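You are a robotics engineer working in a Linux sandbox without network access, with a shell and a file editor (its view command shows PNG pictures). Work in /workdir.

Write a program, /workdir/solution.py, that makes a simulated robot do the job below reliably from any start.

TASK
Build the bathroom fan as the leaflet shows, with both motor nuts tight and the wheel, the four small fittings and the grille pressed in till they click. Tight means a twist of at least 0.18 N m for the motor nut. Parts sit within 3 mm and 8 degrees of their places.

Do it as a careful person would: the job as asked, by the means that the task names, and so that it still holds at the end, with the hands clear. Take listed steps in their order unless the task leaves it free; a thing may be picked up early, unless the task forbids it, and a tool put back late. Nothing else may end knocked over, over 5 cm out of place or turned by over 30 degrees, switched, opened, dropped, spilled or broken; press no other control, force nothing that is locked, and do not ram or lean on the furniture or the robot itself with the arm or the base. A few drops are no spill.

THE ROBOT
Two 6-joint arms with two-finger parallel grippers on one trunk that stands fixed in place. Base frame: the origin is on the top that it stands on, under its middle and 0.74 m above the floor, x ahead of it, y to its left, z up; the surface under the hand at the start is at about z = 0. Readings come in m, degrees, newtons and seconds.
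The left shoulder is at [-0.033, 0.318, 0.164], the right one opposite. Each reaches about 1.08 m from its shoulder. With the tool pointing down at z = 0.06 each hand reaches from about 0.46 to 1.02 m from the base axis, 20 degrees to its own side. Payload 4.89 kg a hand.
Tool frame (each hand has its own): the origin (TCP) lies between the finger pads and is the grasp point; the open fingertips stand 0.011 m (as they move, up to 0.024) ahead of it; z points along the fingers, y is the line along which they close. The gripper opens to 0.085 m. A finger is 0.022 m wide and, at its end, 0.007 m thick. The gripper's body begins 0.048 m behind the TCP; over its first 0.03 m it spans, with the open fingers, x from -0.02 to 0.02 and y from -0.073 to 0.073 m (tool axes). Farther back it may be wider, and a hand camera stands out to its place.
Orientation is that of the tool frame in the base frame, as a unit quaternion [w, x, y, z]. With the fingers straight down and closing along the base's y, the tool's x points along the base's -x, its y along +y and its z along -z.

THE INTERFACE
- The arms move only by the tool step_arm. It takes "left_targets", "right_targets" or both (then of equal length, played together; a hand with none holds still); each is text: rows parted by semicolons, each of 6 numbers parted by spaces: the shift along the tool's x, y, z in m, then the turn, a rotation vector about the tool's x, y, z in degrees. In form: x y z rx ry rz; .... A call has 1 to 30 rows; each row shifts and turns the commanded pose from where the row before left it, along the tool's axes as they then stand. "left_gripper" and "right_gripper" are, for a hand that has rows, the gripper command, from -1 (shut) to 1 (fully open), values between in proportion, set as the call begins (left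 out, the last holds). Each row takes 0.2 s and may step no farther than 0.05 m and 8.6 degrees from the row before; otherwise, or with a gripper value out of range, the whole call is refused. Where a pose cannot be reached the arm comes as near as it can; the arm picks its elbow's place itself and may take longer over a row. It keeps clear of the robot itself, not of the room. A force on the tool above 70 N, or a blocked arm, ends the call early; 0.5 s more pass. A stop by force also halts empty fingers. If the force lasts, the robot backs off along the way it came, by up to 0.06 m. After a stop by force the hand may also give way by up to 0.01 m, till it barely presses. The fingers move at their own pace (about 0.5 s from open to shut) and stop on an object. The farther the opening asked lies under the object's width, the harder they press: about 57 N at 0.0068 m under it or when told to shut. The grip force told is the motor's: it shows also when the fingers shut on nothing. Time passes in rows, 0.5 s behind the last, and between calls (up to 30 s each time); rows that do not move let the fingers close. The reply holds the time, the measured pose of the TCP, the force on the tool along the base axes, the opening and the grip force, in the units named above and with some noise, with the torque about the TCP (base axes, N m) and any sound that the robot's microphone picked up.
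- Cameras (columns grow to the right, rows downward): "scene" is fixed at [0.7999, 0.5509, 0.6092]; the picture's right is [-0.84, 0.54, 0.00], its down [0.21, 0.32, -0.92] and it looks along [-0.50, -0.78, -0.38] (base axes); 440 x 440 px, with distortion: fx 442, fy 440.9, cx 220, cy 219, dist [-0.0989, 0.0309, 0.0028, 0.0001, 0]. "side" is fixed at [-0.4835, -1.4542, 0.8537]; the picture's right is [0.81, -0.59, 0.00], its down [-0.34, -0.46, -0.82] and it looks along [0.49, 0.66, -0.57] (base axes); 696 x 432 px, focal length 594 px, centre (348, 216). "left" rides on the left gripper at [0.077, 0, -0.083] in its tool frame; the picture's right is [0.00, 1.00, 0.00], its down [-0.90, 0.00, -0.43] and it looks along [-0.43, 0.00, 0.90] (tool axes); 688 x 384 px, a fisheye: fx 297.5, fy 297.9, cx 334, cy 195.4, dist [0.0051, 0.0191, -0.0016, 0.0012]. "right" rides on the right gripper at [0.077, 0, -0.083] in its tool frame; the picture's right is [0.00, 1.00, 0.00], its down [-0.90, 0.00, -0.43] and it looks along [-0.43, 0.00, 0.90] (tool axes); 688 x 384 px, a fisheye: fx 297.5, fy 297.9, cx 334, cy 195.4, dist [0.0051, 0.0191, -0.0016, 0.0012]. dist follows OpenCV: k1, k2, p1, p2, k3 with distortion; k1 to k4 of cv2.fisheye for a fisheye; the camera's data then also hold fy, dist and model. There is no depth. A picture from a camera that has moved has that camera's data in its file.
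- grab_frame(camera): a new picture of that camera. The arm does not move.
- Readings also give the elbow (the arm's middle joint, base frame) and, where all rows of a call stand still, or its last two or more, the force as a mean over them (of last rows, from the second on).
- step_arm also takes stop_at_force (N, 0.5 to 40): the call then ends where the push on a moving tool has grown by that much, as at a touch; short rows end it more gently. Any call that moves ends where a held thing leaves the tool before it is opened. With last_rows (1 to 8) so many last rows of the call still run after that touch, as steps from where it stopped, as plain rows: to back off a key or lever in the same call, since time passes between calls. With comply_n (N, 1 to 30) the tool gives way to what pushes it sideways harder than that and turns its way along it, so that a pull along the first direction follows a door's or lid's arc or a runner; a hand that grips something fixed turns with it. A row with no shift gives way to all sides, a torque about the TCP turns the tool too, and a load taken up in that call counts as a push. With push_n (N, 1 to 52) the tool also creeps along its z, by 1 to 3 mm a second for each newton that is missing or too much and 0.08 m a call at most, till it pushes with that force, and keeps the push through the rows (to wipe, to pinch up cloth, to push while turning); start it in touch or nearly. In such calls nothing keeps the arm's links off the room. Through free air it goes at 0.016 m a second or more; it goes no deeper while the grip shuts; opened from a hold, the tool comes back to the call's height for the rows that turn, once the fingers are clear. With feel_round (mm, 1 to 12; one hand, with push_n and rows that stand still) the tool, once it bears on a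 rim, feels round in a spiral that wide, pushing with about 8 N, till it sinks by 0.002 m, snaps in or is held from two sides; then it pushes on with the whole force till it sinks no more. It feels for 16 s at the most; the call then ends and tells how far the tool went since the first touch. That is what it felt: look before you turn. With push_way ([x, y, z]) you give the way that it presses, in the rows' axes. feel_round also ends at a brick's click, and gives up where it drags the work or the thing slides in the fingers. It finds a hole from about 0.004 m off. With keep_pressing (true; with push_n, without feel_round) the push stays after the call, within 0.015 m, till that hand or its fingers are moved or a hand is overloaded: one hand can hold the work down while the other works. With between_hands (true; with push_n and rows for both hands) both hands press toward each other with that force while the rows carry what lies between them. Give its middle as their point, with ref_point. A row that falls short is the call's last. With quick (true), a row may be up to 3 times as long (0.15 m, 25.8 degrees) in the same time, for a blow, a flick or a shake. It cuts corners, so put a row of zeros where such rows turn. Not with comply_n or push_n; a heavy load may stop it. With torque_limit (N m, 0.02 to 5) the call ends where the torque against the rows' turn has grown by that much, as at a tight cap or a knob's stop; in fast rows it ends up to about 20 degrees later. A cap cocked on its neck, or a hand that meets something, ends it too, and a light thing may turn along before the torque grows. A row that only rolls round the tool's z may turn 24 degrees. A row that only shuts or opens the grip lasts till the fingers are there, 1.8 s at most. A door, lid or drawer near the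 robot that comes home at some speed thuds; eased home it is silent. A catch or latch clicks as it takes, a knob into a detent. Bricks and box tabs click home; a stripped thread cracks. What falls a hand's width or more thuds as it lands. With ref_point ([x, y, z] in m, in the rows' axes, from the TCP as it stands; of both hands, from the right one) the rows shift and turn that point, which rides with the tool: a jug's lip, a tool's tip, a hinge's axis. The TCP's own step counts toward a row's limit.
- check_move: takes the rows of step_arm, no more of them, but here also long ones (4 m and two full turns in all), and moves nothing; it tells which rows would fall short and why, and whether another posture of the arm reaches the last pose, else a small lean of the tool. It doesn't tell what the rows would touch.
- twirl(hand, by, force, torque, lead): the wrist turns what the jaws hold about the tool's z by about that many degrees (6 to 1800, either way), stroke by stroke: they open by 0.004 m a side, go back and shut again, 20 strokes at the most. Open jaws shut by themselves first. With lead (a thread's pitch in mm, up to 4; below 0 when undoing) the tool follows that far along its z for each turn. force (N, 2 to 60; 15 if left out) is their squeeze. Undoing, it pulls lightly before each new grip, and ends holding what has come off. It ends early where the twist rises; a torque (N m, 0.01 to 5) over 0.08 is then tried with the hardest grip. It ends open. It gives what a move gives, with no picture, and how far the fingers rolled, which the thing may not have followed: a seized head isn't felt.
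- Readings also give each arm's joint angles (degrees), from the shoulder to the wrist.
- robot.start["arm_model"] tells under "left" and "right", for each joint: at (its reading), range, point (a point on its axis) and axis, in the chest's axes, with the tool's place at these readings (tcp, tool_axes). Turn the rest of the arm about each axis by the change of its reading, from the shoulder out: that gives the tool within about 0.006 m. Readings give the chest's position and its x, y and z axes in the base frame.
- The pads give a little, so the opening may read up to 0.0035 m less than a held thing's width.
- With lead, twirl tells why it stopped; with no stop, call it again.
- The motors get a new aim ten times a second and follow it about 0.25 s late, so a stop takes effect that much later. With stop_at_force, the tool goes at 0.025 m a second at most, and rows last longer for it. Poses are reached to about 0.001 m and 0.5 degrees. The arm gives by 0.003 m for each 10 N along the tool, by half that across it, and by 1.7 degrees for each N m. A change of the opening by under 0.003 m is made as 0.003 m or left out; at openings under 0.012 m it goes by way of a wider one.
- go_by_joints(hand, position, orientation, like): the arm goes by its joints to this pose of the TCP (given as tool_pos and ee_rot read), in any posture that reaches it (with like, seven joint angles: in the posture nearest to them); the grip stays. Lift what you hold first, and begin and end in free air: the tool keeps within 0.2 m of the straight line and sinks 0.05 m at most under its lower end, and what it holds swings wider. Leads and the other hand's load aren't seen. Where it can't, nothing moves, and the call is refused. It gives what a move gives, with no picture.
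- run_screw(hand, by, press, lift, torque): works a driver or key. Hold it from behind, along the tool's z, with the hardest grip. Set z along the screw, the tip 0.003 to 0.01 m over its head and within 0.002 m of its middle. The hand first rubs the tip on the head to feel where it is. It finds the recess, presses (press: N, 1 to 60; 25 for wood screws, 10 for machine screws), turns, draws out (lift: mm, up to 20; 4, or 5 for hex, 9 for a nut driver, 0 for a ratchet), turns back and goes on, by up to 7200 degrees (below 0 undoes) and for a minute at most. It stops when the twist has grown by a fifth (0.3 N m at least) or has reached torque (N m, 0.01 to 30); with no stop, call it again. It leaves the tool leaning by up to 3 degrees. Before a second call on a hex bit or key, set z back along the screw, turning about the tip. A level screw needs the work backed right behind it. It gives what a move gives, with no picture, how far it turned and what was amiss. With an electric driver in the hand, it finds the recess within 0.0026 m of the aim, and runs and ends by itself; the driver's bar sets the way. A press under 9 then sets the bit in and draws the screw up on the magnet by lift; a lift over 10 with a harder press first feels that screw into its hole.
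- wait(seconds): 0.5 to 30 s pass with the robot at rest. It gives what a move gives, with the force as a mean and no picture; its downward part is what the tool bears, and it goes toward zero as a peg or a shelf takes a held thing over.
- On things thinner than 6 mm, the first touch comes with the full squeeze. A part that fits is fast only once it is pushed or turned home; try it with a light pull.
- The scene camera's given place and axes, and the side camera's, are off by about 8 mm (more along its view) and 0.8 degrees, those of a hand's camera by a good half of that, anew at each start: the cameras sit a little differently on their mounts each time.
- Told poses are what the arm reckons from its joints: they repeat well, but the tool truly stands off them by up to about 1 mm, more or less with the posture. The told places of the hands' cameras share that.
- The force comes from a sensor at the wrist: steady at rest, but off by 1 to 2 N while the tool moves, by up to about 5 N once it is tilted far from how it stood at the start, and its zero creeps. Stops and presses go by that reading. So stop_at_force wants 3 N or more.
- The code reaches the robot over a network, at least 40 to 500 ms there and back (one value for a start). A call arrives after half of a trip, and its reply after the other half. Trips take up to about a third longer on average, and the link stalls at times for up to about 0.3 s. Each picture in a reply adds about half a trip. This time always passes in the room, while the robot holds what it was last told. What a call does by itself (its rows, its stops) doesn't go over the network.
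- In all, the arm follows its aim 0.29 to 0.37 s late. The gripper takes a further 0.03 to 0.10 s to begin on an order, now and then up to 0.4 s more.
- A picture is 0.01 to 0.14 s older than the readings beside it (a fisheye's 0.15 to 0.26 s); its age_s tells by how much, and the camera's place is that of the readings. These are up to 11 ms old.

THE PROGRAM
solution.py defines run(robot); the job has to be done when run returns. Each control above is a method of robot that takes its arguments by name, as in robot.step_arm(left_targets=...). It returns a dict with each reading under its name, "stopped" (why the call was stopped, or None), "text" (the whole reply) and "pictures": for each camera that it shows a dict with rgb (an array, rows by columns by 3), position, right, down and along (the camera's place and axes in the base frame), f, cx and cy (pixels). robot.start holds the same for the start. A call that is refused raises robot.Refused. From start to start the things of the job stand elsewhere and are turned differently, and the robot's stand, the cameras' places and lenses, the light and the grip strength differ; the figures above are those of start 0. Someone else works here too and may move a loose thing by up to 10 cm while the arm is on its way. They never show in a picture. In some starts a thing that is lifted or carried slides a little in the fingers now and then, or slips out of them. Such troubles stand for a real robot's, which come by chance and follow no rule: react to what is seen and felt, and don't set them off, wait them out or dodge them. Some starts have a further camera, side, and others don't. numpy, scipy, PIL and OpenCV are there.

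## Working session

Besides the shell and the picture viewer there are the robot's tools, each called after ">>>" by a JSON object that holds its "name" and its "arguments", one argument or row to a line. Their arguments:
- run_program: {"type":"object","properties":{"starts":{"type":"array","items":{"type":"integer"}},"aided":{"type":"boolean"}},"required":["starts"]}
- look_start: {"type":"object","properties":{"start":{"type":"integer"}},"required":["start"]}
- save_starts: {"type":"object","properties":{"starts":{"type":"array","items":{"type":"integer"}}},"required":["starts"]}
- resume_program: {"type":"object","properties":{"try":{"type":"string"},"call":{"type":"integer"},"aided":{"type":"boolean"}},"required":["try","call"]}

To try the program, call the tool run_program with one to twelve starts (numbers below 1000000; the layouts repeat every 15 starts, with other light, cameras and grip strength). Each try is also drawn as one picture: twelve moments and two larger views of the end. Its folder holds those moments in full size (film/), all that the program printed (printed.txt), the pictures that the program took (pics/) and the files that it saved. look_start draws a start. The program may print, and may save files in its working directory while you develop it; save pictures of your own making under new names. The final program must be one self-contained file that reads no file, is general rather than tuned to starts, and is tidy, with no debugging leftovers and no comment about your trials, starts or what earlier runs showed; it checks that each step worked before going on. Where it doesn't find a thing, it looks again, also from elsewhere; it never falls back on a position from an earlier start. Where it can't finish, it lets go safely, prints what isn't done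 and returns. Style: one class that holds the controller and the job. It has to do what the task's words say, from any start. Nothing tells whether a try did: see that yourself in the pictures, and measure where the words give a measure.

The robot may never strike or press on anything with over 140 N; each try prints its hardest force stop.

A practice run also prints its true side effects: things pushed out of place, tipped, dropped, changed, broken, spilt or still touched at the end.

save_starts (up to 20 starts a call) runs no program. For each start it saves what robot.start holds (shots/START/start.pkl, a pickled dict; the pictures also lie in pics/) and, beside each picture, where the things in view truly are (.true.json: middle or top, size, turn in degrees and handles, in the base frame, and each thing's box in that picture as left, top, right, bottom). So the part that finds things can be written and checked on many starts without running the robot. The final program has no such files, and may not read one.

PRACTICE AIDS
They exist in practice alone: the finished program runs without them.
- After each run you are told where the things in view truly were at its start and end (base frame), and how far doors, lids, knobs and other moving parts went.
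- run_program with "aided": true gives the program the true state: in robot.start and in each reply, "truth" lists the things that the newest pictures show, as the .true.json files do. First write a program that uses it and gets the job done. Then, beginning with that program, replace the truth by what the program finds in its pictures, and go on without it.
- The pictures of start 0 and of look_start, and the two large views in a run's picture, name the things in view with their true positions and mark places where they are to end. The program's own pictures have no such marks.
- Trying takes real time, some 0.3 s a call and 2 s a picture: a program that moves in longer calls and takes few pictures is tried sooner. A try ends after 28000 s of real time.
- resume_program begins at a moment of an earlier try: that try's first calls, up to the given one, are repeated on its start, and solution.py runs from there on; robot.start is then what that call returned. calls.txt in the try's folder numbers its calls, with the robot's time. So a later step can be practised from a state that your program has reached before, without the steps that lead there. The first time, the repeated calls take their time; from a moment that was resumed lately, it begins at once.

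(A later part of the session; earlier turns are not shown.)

```bash
cd /workdir && wc -l src/*.py && md5sum solution.py && ls runs | tail -20
```

```text
   86 src/a_head.py
  414 src/b_models.py
  213 src/c_motion.py
  385 src/d_vision.py
  185 src/e_plan.py
  278 src/f_job.py
 1561 total
bea4635ad1c8e676782a456c9d95d2fb  solution.py
030_start80
030_start81
030_start82
030_start83
030_start84
030_start85
030_start86
030_start87
030_start88
030_start89
030_start90
mock1
mock10
mock11
mock2
mock3
mock4
mock7
mock8
mock9
```

```bash
cd /workdir && cat src/a_head.py src/b_models.py
```

```text
"""Builds the bathroom fan in the leaflet's order.

Every thing is a small solid model that is fitted to the edges in the hand cameras' pictures.
The right hand does the work; the left one is parked out of its way.
Poses are 4 x 4 matrices in metres and angles are degrees; the models are written in millimetres.
"""
import contextlib
import functools
import heapq
import itertools
import time
from operator import attrgetter
from types import SimpleNamespace as Record

import cv2
import numpy as np
from numpy.linalg import inv, norm
from scipy.spatial.transform import Rotation


def shift(x=0.0, y=0.0, z=0.0):
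    pose = np.eye(4)
    pose[:3, 3] = x, y, z
    return pose


def turn(x=0.0, y=0.0, z=0.0):
    pose = np.eye(4)
    pose[:3, :3] = cv2.Rodrigues(np.radians([x, y, z], dtype=float))[0]
    return pose


def turn_of(pose):
    return Rotation.from_matrix(pose[:3, :3]).as_rotvec(degrees=True)


def carry(pose, points):
    return np.asarray(points) @ pose[:3, :3].T + pose[:3, 3]


def wrap(angle, period=360):
    return (angle + period / 2) % period - period / 2


def bearing(vector):
    return np.degrees(np.arctan2(vector[1], vector[0]))


def heading_to(angle):
    return np.array([np.cos(np.radians(angle)), np.sin(np.radians(angle)), 0.0])


def hanging(point, yaw, lean=0.0):
    """A tool pose with the fingers down. The camera looks toward yaw; a positive lean lifts it."""
    return shift(*point) @ turn(z=yaw) @ turn(y=180 + lean)


def yaw_of(pose):
    return bearing(pose[:3, 1]) - 90


def raised(pose, height):
    return shift(z=height) @ pose


def apart(first, second):
    """The distance and the angle between two poses."""
    return norm(first[:3, 3] - second[:3, 3]), norm(turn_of(inv(first) @ second))


def cheapest_first(options, surcharge):
    """Yields the items of (cost, item) pairs by their full cost, working out a surcharge only once it matters."""
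    queue = sorted((cost, number, False) for number, (cost, _) in enumerate(options))
    while queue:
        cost, number, complete = heapq.heappop(queue)
        if complete and cost < np.inf:
            yield options[number][1]
        elif not complete:
            heapq.heappush(queue, (cost + surcharge(options[number][1]), number, True))


def rows(start, poses):
    steps = [inv(a) @ b for a, b in zip([start] + poses, poses)]
    return '; '.join(' '.join(f'{value:.6f}' for value in [*step[:3, 3], *turn_of(step)]) for step in steps)


# ---- solid models

def box(x0, x1, y0, y1, z0, z1, colour):
    low, high = np.sort([[x0, y0, z0], [x1, y1, z1]], axis=0) / 1000
    return Record(round=False, low=low, high=high, colour=colour)


def tube(u, v, radius, w0, w1, colour, bore=0.0, axis=2):
    """A cylinder from w0 to w1 along the given axis; u and v place it on the two axes that follow."""
    order = [(axis + 1) % 3, (axis + 2) % 3, axis]
    back = np.argsort(order)
    low = np.array([u - radius, v - radius, w0])[back] / 1000
    high = np.array([u + radius, v + radius, w1])[back] / 1000
    return Record(round=True, low=low, high=high, colour=colour, order=order, back=back,
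                  radius=radius / 1000, bore=bore / 1000, half=(w1 - w0) / 2000)


def frame(x, y, half_x, half_y, wall, z0, z1, colour):
    """Four walls round an opening of the given half sizes."""
    out_x, out_y = half_x + wall, half_y + wall
    return ([box(x + s * half_x, x + s * out_x, y - out_y, y + out_y, z0, z1, colour) for s in (-1, 1)]
            + [box(x - out_x, x + out_x, y + s * half_y, y + s * out_y, z0, z1, colour) for s in (-1, 1)])


def solid(parts, colour, period=0, tipped=()):
    """A thing's model, its main part first. Its colour is what gives it away in a picture, and it looks the same
    after a turn by period about z (0: round). Tipped lists the turns about x, then y, in which it may also lie."""
    low, high = np.min([part.low for part in parts], axis=0), np.max([part.high for part in parts], axis=0)
    return Record(parts=parts, colour=colour, period=period, size=high - low, centre=(low + high) / 2,
                  corners=np.array(list(itertools.product(*zip(low, high)))), radius=norm(high - low) / 2,
                  rests=[turn(y=y) @ turn(x=x) for x, y in [(0, 0), *tipped]])


def step(seat, entry, lodged, handle, bite, widths, top, spread, clicks=False):
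    """How a part goes in. Its foot ends at the seat, in the housing's frame; it first meets the housing at
    the height of entry and is surely caught at that of lodged. The fingertips go a bite past its handle, where
    it has the given widths across its y and its x. They press on it at the height of top, a spread apart."""
    return Record(seat=shift(*np.divide(seat, 1000)), travel=(entry - seat[2]) / 1000, lodged=(lodged - seat[2]) / 1000,
                  handle=np.divide(handle, 1000), bite=bite / 1000, widths=np.divide(widths, 1000), top=top / 1000,
                  spread=spread / 1000, clicks=clicks)


def moved(part, offset):
    return Record(**{**vars(part), 'low': part.low + offset, 'high': part.high + offset})


WOOD, RIM, PLANK = (165, 140, 100), (186, 140, 92), (207, 180, 132)
WHITE, STEEL, GREY = (216, 214, 200), (162, 165, 162), (122, 127, 126)
SLATE, BLACK = (68, 68, 65), (33, 33, 31)
RED, ORANGE, COPPER = (204, 82, 62), (226, 102, 38), (160, 96, 58)
YELLOW, BRASS, BLUE = (225, 174, 42), (208, 161, 68), (66, 99, 162)
SHADOW = (0.56, 0.5, 0.4)  # what is left of a colour where only the table lights it
ON_HEAD, ON_SIDE, ON_FRONT, ON_BACK = (180, 0), (90, 0), (0, 90), (0, -90)

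MODELS = {
    'housing': solid(
        frame(0, 0, 97.6, 92.6, 2.4, 0, 82, GREY) + [box(-100, 100, -95, 95, 0, 3, GREY)]
        + [tube(0, 40.5, 31, 97.3, 100.3, BLACK, axis=0),
           box(38.5, 81.5, -87.5, -52.5, 3, 40, BLACK), tube(60, -70, 12.6, 46, 49, WHITE, bore=8.5),
           box(-81.5, -38.5, -87.5, -52.5, 3, 40, BLACK), *frame(-60, -70, 12.5, 10.5, 3, 40, 49, WHITE),
           box(38.5, 81.5, 52.5, 87.5, 3, 40, BLACK), *frame(60, 70, 18.5, 10.5, 3, 40, 49, BLUE),
           box(-81.5, -38.5, 52.5, 91.5, 3, 40, BLACK), tube(-60, 70, 16.2, 40, 49, BLACK, bore=13)]
        + [part for s in (-1, 1) for part in (
            tube(62 * s, 0, 9, 3, 20, STEEL), tube(62 * s, 0, 3, 20, 45, STEEL),
            box(100, 109, 43.5 * s, 49 * s, 0, 60, GREY), box(107, 109, 37.5 * s, 49 * s, 0, 60, GREY))],
        GREY, 360),
    'board': solid(frame(0, 0, 129, 144, 6, 0, 12, RIM) + [box(-130, 130, -145, 145, 0, 6, PLANK)], PLANK, 180),
    'foot': solid([tube(0, 0, 75, 0, 20, SLATE), tube(0, 0, 60, 20, 230, SLATE)], SLATE),
    'mount': solid([tube(0, 0, 11, 0, 12, RED, bore=3.5)], RED, 0, [ON_SIDE]),
    'motor': solid(
        [box(-28, 28, -18, 18, 0, 39.8, SLATE), box(-75, 75, -14, 14, 24.5, 26.5, STEEL),
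         box(-14, 14, -25.5, 25.5, 8, 35, COPPER), tube(0, 0, 10.5, 39.8, 42.5, STEEL),
         tube(0, 0, 6.75, 42.5, 46, STEEL), tube(0, 0, 3, 46, 64, STEEL),
         tube(-62, 0, 4, 25, 26.6, SLATE), tube(62, 0, 4, 25, 26.6, SLATE)],
        GREY, 180, [ON_SIDE, (128, 0)]),
    'nut': solid(
        [tube(0, 0, 12.2, 3.4, 15, BRASS), tube(0, 0, 7.9, 0, 3.4, BRASS), tube(0, 0, 3.3, -0.05, 15.05, BLACK)],
        BRASS, 0, [ON_HEAD, ON_SIDE]),
    'wheel': solid(
        [tube(0, 0, 50.4, 0, 2.5, WHITE), tube(0, 0, 49.4, 2.5, 21, STEEL, bore=42.3),
         tube(0, 0, 50.4, 21, 22, WHITE, bore=46), tube(0, 0, 9, 2.5, 26, WHITE), tube(0, 0, 3, 25, 26.05, SLATE)],
        WHITE),
    'gland': solid([tube(0, 0, 11.6, 7.3, 28, ORANGE, bore=5.7), tube(0, 0, 7.5, 0, 7.3, ORANGE)],
                   ORANGE, 0, [ON_HEAD, ON_SIDE]),
    'receptacle': solid(
        [box(-12, 12, -9.8, 9.8, 0, 30, WHITE)]
        + [box(x - 0.75, x + 0.75, -4, 4, 29, 30.05, BLACK) for x in (-5.8, 5.8)],
        WHITE, 180, [ON_HEAD, ON_SIDE, ON_FRONT]),
    'sensor': solid(
        [box(-18, 18, -10, 10, 1.7, 28, BLUE), box(-16, 16, -8, 8, 0, 1.7, BLUE), tube(0, 0, 5.6, 28, 32, WHITE)]
        + [box(x - 0.5, x + 0.5, -6, 6, 27, 28.05, BLACK) for x in (-15.5, -12.7, -9.9, 9.9, 12.7, 15.5)],
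        BLUE, 180, [ON_HEAD, ON_SIDE, ON_FRONT]),
    'capacitor': solid([tube(0, 0, 12.6, 0, 35.6, YELLOW), tube(0, 0, 9, 35.6, 37, BLACK)],
                       YELLOW, 0, [ON_HEAD, ON_SIDE]),
    'collar': solid(
        [box(-21, -17, -42, 42, 0, 75.5, SLATE), tube(0, 37.5, 34, -17, 21, SLATE, bore=30.6, axis=0),
         box(-17, 19, -11, 11, 0, 4.5, SLATE), box(-5, 19, -4, 4, 70, 89, SLATE),
         tube(0, 37.5, 30.6, -21.1, -16.9, GREY, axis=0)], SLATE, 360, [ON_FRONT, ON_BACK, (90, 12), (-90, 12)]),
    'grille': solid(
        [box(-111, 111, -106, 106, 7.5, 14, WHITE), box(-97, 97, -92, 92, 0, 7.5, WHITE),
         tube(0, 0, 20, 14, 32.7, WHITE), tube(0, 0, 12, 32, 33, STEEL)]
        + [box(-90, 90, 73.3 * s, 76.7 * s, 13, 14.05, SLATE) for s in (-1, 1)],
        WHITE, 180),
}

STEPS = {
    'mount 1': step((-62, 0, 20), 45, 40, (0, 0, 7), 5, [22], 12, 10),
    'mount 2': step((62, 0, 20), 45, 40, (0, 0, 7), 5, [22], 12, 10),
    'motor': step((0, 0, 8), 21, 16, (0, 0, 23), 11, [52, 0], 40, 26),
    'nut 1': step((-62, 0, 34.5), 45, 42.5, (0, 0, 9.5), 6.5, [25.8], 15, 10),
    'nut 2': step((62, 0, 34.5), 45, 42.5, (0, 0, 9.5), 6.5, [25.8], 15, 10),
    'wheel': step((0, 0, 54), 72, 66, (0, 0, 17), 10, [18], 25.5, 8, clicks=True),
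    'gland': step((60, -70, 40), 49, 45, (0, 0, 19), 7, [23.6], 28, 10, clicks=True),
    'receptacle': step((-60, -70, 40), 49, 45, (0, 0, 19), 7, [20, 24], 30, 8, clicks=True),
    'sensor': step((60, 70, 40), 49, 45, (0, 0, 19), 7, [20, 36], 28, 17, clicks=True),
    'capacitor': step((-60, 70, 40), 49, 45.5, (0, 0, 22), 8, [25], 37, 8, clicks=True),
    'collar': step((122.3, 0, 3), 60, 10, (7.5, 0, 81), 8, [8, 0], 89.3, 0),
    'grille': step((0, 0, 75), 82, 79, (0, 0, 24), 8, [40], 32.7, 26, clicks=True),
}
# Further grips for a big part that has fallen over: the handle, the axis to close along, the bite and the width.
SPARE_GRIPS = {'collar': [((2, 0, 37.5), 'y', 3, 68), ((0, 0, 37.5), 'x', -20, 42), ((6, 0, 85), 'y', 2, 8),
                          ((-19, 0, 37.75), 'z', 9, 75.5)],
               'motor': [((0, 0, 36), 'x', 0, 56), ((0, 0, 10), 'x', 0, 56)]}
CLOSING = {'x': turn(z=90), 'y': turn(), 'z': turn(x=90)}
BIG_PARTS = ('motor', 'wheel', 'collar', 'grille')
BOARDS = ('board 1', 'board 2')

UP = np.array([0.0, 0.0, 1.0])
WIDEST = 0.085
GIVE = 0.0003  # m that the arm yields to each newton
TIGHT = 0.22  # N m, with a margin over the 0.18 that a nut needs
WRIST_LENGTH, WRIST_OFFSET = 0.242, 0.134
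PARKING = (0.38, 0.34, 0.33)
SAFE_HEIGHT, HOVER = 0.122, 0.05
SURVEY = ((0.30, -0.99, -90), (0.33, -0.83, -90), (0.33, -0.60, -30), (0.30, -0.37, 40), (0.28, -0.20, 90))
SLANTING = (-10, 50, 35)  # leans at which the camera sees a thing's side as well as its top
CAMERA_SLACK = (6, 6, 6, 1, 1, 1)
BENCH = Record(low=np.array([-0.02, -1.1]), high=np.array([0.52, -0.02]))


def kind_of(name):
    return name.split()[0]


def respun(model, pose):
    """A round model's pose, spun about its own axis till its x is level."""
    return pose if model.period else pose @ turn(z=bearing(pose[2, :2]) - 90)


def bottom(model, pose):
    """The height of a model's lowest point."""
    def depth(part):
        spans = abs(pose[2, :3]) * (part.high - part.low) / 2
        return norm(spans[part.order[:2]]) + spans[part.order[2]] if part.round else spans.sum()
    return min(carry(pose, (part.low + part.high) / 2)[2] - depth(part) for part in model.parts)


def at_rest(model, pose, floor):
    """The nearest pose in which the model lies at rest on a floor of this height."""
    middle, pose = carry(pose, model.centre), respun(model, pose).copy()
    ups = [(rest @ turn(z=spin))[2, :3] for rest in model.rests for spin in range(0, 360, model.period or 360)]
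    ups += [axis for axis in np.vstack([np.eye(3), -np.eye(3)]) if max(np.dot(ups, axis)) < 0.95]
    up = max(ups, key=lambda way: way @ pose[2, :3])
    pose[:3, :3] = Rotation.align_vectors(UP, pose[:3, :3] @ up)[0].as_matrix() @ pose[:3, :3]
    return shift(*(middle - carry(pose, model.centre))[:2], floor - bottom(model, pose)) @ pose


def turned_over(model, pose):
    """The pose end for end, with the main part staying in its place."""
    middle = (model.parts[0].low + model.parts[0].high) / 2
    return respun(model, pose @ shift(*middle) @ turn(*ON_HEAD) @ shift(*-middle))


def tilt_of(pose):
    return np.degrees(np.arccos(np.clip(pose[2, 2], -1, 1)))


def fingertip(gap):
    """How far the fingertips stand ahead of the tool's origin at this opening."""
    return np.sqrt(0.0575 ** 2 - (gap / 2 - 0.0057) ** 2) - 0.033


@functools.cache
def hand_pieces(gap):
    """The gripper and its camera as convex pieces, each given by points on it in the tool's frame."""
    g, t = gap * 500, fingertip(gap) * 1000
    knuckle = 60 + 0.35 * g
    finger = [(-11, 11, [(g, t), (g + 7.5, t), (g + 7.5, t - 44), (g, t - 44)]),
              (-11, 11, [(g + 7, t - 6), (g + 12.5, t - 8), (g + 13, t - 44), (g + 7, t - 44)]),
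              (-14, 14, [(g, t - 38), (g + 13, t - 38), (g + 20, t - 44), (g + 31, t - 44), (g + 31, t - 58),
                         (g, t - 58)]),
              (-14, 14, [(g + 14, t - 50), (g + 31, t - 44), (knuckle, -62), (knuckle, -80), (40, -85)]),
              (-20, 20, [(g - 2, t - 50), (g + 14, t - 50), (22, -85), (4, -85)])]
    body = [(-20, 20, [(-25, -48), (25, -48), (42, -85), (-42, -85)]),
            (-38, 38, [(-38, -100), (38, -100), (38, -160), (-38, -160)]),
            (-56, -30, [(-20, -83), (20, -83), (20, -120), (-20, -120)]),
            (35, 98, [(-28, -77), (28, -77), (28, -125), (-28, -125)])]
    pieces = []
    for x0, x1, outline in finger + [(a, b, np.multiply(o, (-1, 1))) for a, b, o in finger] + body:
        spacing = 3 if min(z for _, z in outline) > -100 else 8
        ring = np.vstack([np.linspace(a, b, int(norm(a - b) / spacing) + 2)
                          for a, b in zip(np.array(outline), np.roll(outline, -1, axis=0))])
        pieces.append(np.vstack([np.c_[np.full(len(ring), x), ring]
                                 for x in np.linspace(x0, x1, (x1 - x0) // spacing + 2)]) / 1000)
    return pieces


def hand_points(gap):
    return np.vstack(hand_pieces(round(gap, 3)))


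def pad_corners(tool, gap):
    """Where the two ends of the fingertips' edge are, the lower one first."""
    corners = carry(tool, [(x, 0, fingertip(gap)) for x in (-0.011, 0.011)])
    return corners[corners[:, 2].argsort()]


def workable(tool):
    """Whether the tool hangs steeply enough, with its camera well off the bench."""
    return tool[2, 2] < -0.46 and tool[2, 0] > -0.65 and abs(tool[2, 1]) < 0.55


def distances(model, points):
    """How far each point, in the model's frame, lies outside each of its parts (below zero: inside)."""
    gaps = []
    for part in model.parts:
        local = points - (part.low + part.high) / 2
        if part.round:
            u, v, w = local[:, part.order].T
            out = np.hypot(u, v)
            excess = np.c_[np.maximum(out - part.radius, part.bore - out if part.bore else -1), abs(w) - part.half]
        else:
            excess = abs(local) - (part.high - part.low) / 2
        gaps.append(norm(np.maximum(excess, 0), axis=1) + np.minimum(excess.max(axis=1), 0))
    return np.array(gaps)


# ---- pictures of the models

def camera_pose(picture):
    pose, axes = shift(*picture['position']), [picture[axis] for axis in ('right', 'down', 'along')]
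    pose[:3, :3] = Rotation.from_matrix(np.transpose(axes)).as_matrix()
    return pose


def project(view, points):
    """The pixels at which the fisheye camera sees these points."""
    local = carry(inv(view.pose), points)
    out = np.maximum(np.hypot(local[..., 0], local[..., 1]), 1e-12)
    angle = np.arctan2(out, local[..., 2])
    return view.centre + view.focal * local[..., :2] * (angle * np.polyval(view.lens, angle ** 2) / out)[..., None]


def sight(view, pixels):
    """The directions in which these pixels look."""
    flat = (np.asarray(pixels, float) - view.centre) / view.focal
    out = angle = np.maximum(norm(flat, axis=-1, keepdims=True), 1e-9)
    for _ in range(8):
        angle = out / np.polyval(view.lens, angle ** 2)
    return np.concatenate([flat * np.sin(angle) / out, np.cos(angle)], axis=-1) @ view.pose[:3, :3].T


def sample(image, pixels):
    pixels = pixels.astype(np.float32)
    return cv2.remap(image, pixels[..., 0], pixels[..., 1], cv2.INTER_LINEAR)


def shade(rgb):
    """Colours as their hue and a little of their brightness, both measured from the table's wood."""
    level = np.log((np.asarray(rgb, np.float32) + 4) / np.float32(np.add(WOOD, 4)))
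    hue, brightness = level[..., ::2] - level[..., 1:2], level.mean(axis=-1, keepdims=True)
    return np.concatenate([hue / (norm(hue, axis=-1, keepdims=True) + 0.5), brightness / 5], axis=-1)


def likeness(first, second):
    return np.exp(-((first - second) ** 2).sum(axis=-1) / 0.05)


def grain(image, blur):
    """Which way the edges run at each pixel, as the cosine and sine of twice their angle."""
    level = np.log(image + 12)
    across, down = cv2.Sobel(level, -1, 1, 0, scale=1 / 8), cv2.Sobel(level, -1, 0, 1, scale=1 / 8)
    xx, yy, xy = (cv2.blur(product.sum(axis=2), (3, 3)) for product in (across ** 2, down ** 2, across * down))
    return cv2.GaussianBlur(np.dstack([xx - yy, 2 * xy]) / (xx + yy + 0.004)[..., None], (0, 0), blur)


def bench_grid(cell, height):
    x, y = np.meshgrid(*(np.arange(a, b, cell) for a, b in zip(BENCH.low, BENCH.high)))
    return np.dstack([x, y, np.full_like(x, height)])


def hits(part, origin, rays):
    """Yields the rays that meet each face of a part, with their depths and the face's normals."""
    first, second = (part.low - origin) / rays, (part.high - origin) / rays
    near = np.minimum(first, second)
    depth = near.max(axis=1)
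    met = np.flatnonzero(depth < np.maximum(first, second).min(axis=1))
    if not part.round:
        yield met, depth[met], np.eye(3)[near[met].argmax(axis=1)] * -np.sign(rays[met])
        return
    start, rays = (origin - (part.low + part.high) / 2)[part.order], rays[met][:, part.order]
    a, b = (rays[:, :2] ** 2).sum(axis=1), rays[:, :2] @ start[:2]
    for radius, side in ((part.radius, 1), (part.bore, -1))[:2 if part.bore else 1]:
        root = b * b - a * (start[:2] @ start[:2] - radius ** 2)
        depth = (-b - side * np.sqrt(np.maximum(root, 0))) / a
        point = start + depth[:, None] * rays
        good = (root > 0) & (abs(point[:, 2]) < part.half)
        yield met[good], depth[good], (point[good] * (side / radius, side / radius, 0))[:, part.back]
    facing = -np.sign(rays[:, 2])
    depth = (facing * part.half - start[2]) / rays[:, 2]
    out = norm(start[:2] + depth[:, None] * rays[:, :2], axis=1)
    good = (out < part.radius) & (out >= part.bore)
    yield met[good], depth[good], np.outer(facing[good], (0, 0, 1))[:, part.back]


def render(scene, origin, rays):
    """What each ray meets among the scene's (model, pose) pairs, or else on the table: its depth, its
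    colour, how much light that gets, and the number of the thing (-1 for the table)."""
    depth = origin[2] / np.maximum(-rays[:, 2], 1e-3) + 0.01
    colour, light, owner = np.full((len(rays), 3), WOOD, float), np.ones(len(rays)), np.full(len(rays), -1)
    for number, (model, pose) in enumerate(scene):
        toward = carry(pose, model.centre) - origin
        near = np.flatnonzero(toward @ toward - (rays @ toward) ** 2 < model.radius ** 2)
        start, local = carry(inv(pose), origin), rays[near] @ pose[:3, :3] + 1e-12
        for part in model.parts if len(near) else ():
            for met, far, normals in hits(part, start, local):
                front = (far > 0) & (far < depth[near[met]])
                index = near[met[front]]
                depth[index], colour[index], owner[index] = far[front], part.colour, number
                light[index] = 0.62 + 0.38 * np.maximum(normals[front] @ pose[2, :3], -0.5)
    return Record(depth=depth, colour=colour, light=light, owner=owner)


def wireframe(model, origin, spacing):
    """Points on a model's edges and on its cylinders' outlines as seen from origin, with their tangents."""
    points, tangents = [], []

    def line(a, b):
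        count = int(norm(b - a) / spacing + 0.5)
        points.append(a + np.outer((np.arange(count) + 0.5) / max(count, 1), b - a))
        tangents.append(np.tile((b - a) / norm(b - a), (count, 1)))

    for part in model.parts:
        if not part.round:
            corners = np.array(list(itertools.product(*zip(part.low, part.high))))
            for corner, bit in itertools.product(range(8), (1, 2, 4)):
                if not corner & bit:
                    line(corners[corner], corners[corner | bit])
            continue
        middle, axes = (part.low + part.high) / 2, np.eye(3)[part.order]
        for radius, end in itertools.product(filter(None, (part.radius, part.bore)), (-part.half, part.half)):
            angles = np.linspace(0, 2 * np.pi, max(10, int(2 * np.pi * radius / spacing)), endpoint=False)
            points.append(middle + end * axes[2] + radius * np.c_[np.cos(angles), np.sin(angles)] @ axes[:2])
            tangents.append(np.c_[-np.sin(angles), np.cos(angles)] @ axes[:2])
        seen_from = axes[:2] @ (origin - middle)
        spread = np.degrees(np.arccos(min(1, part.radius / max(norm(seen_from), 1e-9))))
        for side in (-spread, spread):
            flank = middle + part.radius * heading_to(bearing(seen_from) + side) @ axes
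            line(flank - part.half * axes[2], flank + part.half * axes[2])
    return np.vstack(points), np.vstack(tangents)


def outline_of(model, margin=0.0):
    points = wireframe(model, model.centre, 0.003)[0]
    return points + margin * np.sign(points - model.centre)


def unit(vectors):
    return vectors / np.maximum(norm(vectors, axis=-1, keepdims=True), 1e-12)


def expected_edges(view, model, pose, others):
    """The model's edge points that should show in a view, with their pixels, normals and steps in colour."""
    origin = view.pose[:3, 3]
    spacing = max(model.radius / 30, norm(carry(pose, model.centre) - origin) / 150)
    points, tangents = wireframe(model, carry(inv(pose), origin), spacing)
    points, tangents = carry(pose, points), tangents @ pose[:3, :3].T
    pixels, rays = project(view, points), unit(points - origin)
    across = np.cross(rays, tangents)
    keep = (sample(view.clear, pixels[None])[0] > 0.99) & (norm(across, axis=1) > 0.3)
    points, tangents, pixels, rays, across = points[keep], tangents[keep], pixels[keep], rays[keep], unit(across[keep])
    sides = render([(model, pose)] + others, origin, unit(np.vstack([rays + 0.002 * across, rays - 0.002 * across])))
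    depths, colours = sides.depth.reshape(2, -1), (sides.colour * sides.light[:, None]).reshape(2, -1, 3)
    distance, change = norm(points - origin, axis=1), colours[0] - colours[1]
    keep = ((abs(depths.min(axis=0) - distance) < 0.007) & (depths.max(axis=0) > distance - 0.0015)
            & (norm(change, axis=1) > 18) & (sides.owner.reshape(2, -1) == 0).any(axis=0))
    points, pixels = points[keep], pixels[keep]
    normals = unit(project(view, points + 1e-4 * tangents[keep]) - pixels)[:, ::-1] * (-1, 1)
    normals *= np.sign(((project(view, points + 1e-4 * across[keep]) - pixels) * normals).sum(axis=1))[:, None]
    return Record(points=points, pixels=pixels, normals=normals, change=unit(change[keep]),
                  leeway=np.maximum(1.1, 0.0006 * view.focal[0] / distance[keep]))


def weightiest(fits):
    return max(fits, key=attrgetter('weight'))


def match_edges(view, edges, span):
    """How many pixels along its normal each edge truly lies, and how much to trust that."""
    offsets = np.arange(-span - 1, span + 1.01, 0.5)
    line = edges.pixels[:, None] + offsets[:, None] * edges.normals[:, None]
    along = edges.normals[:, None, ::-1] * (-1, 1)
    profile = sum(sample(view.image, line + k * along) for k in (-1, 0, 1)) / 3
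    slope, offsets = profile[:, 2:] - profile[:, :-2], offsets[1:-1]
    strength = np.maximum((slope * edges.change[:, None]).sum(axis=2), 0.35 * norm(slope, axis=2))
    before, peak, after = strength[:, :-2], strength[:, 1:-1], strength[:, 2:]
    merit = np.where((peak > before) & (peak >= after) & (peak > 3.5), np.sqrt(peak), 0)
    merit *= np.exp(-(offsets[1:-1] / span) ** 2)
    best = np.arange(len(merit)), merit.argmax(axis=1)
    bend = np.minimum(before[best] - 2 * peak[best] + after[best], -1e-6)
    found = offsets[1:-1][best[1]] + 0.25 * np.clip((before[best] - after[best]) / bend, -2, 2)
    return found, np.where(merit[best] > 0, np.minimum(peak[best] / 20, 1), 0)
```

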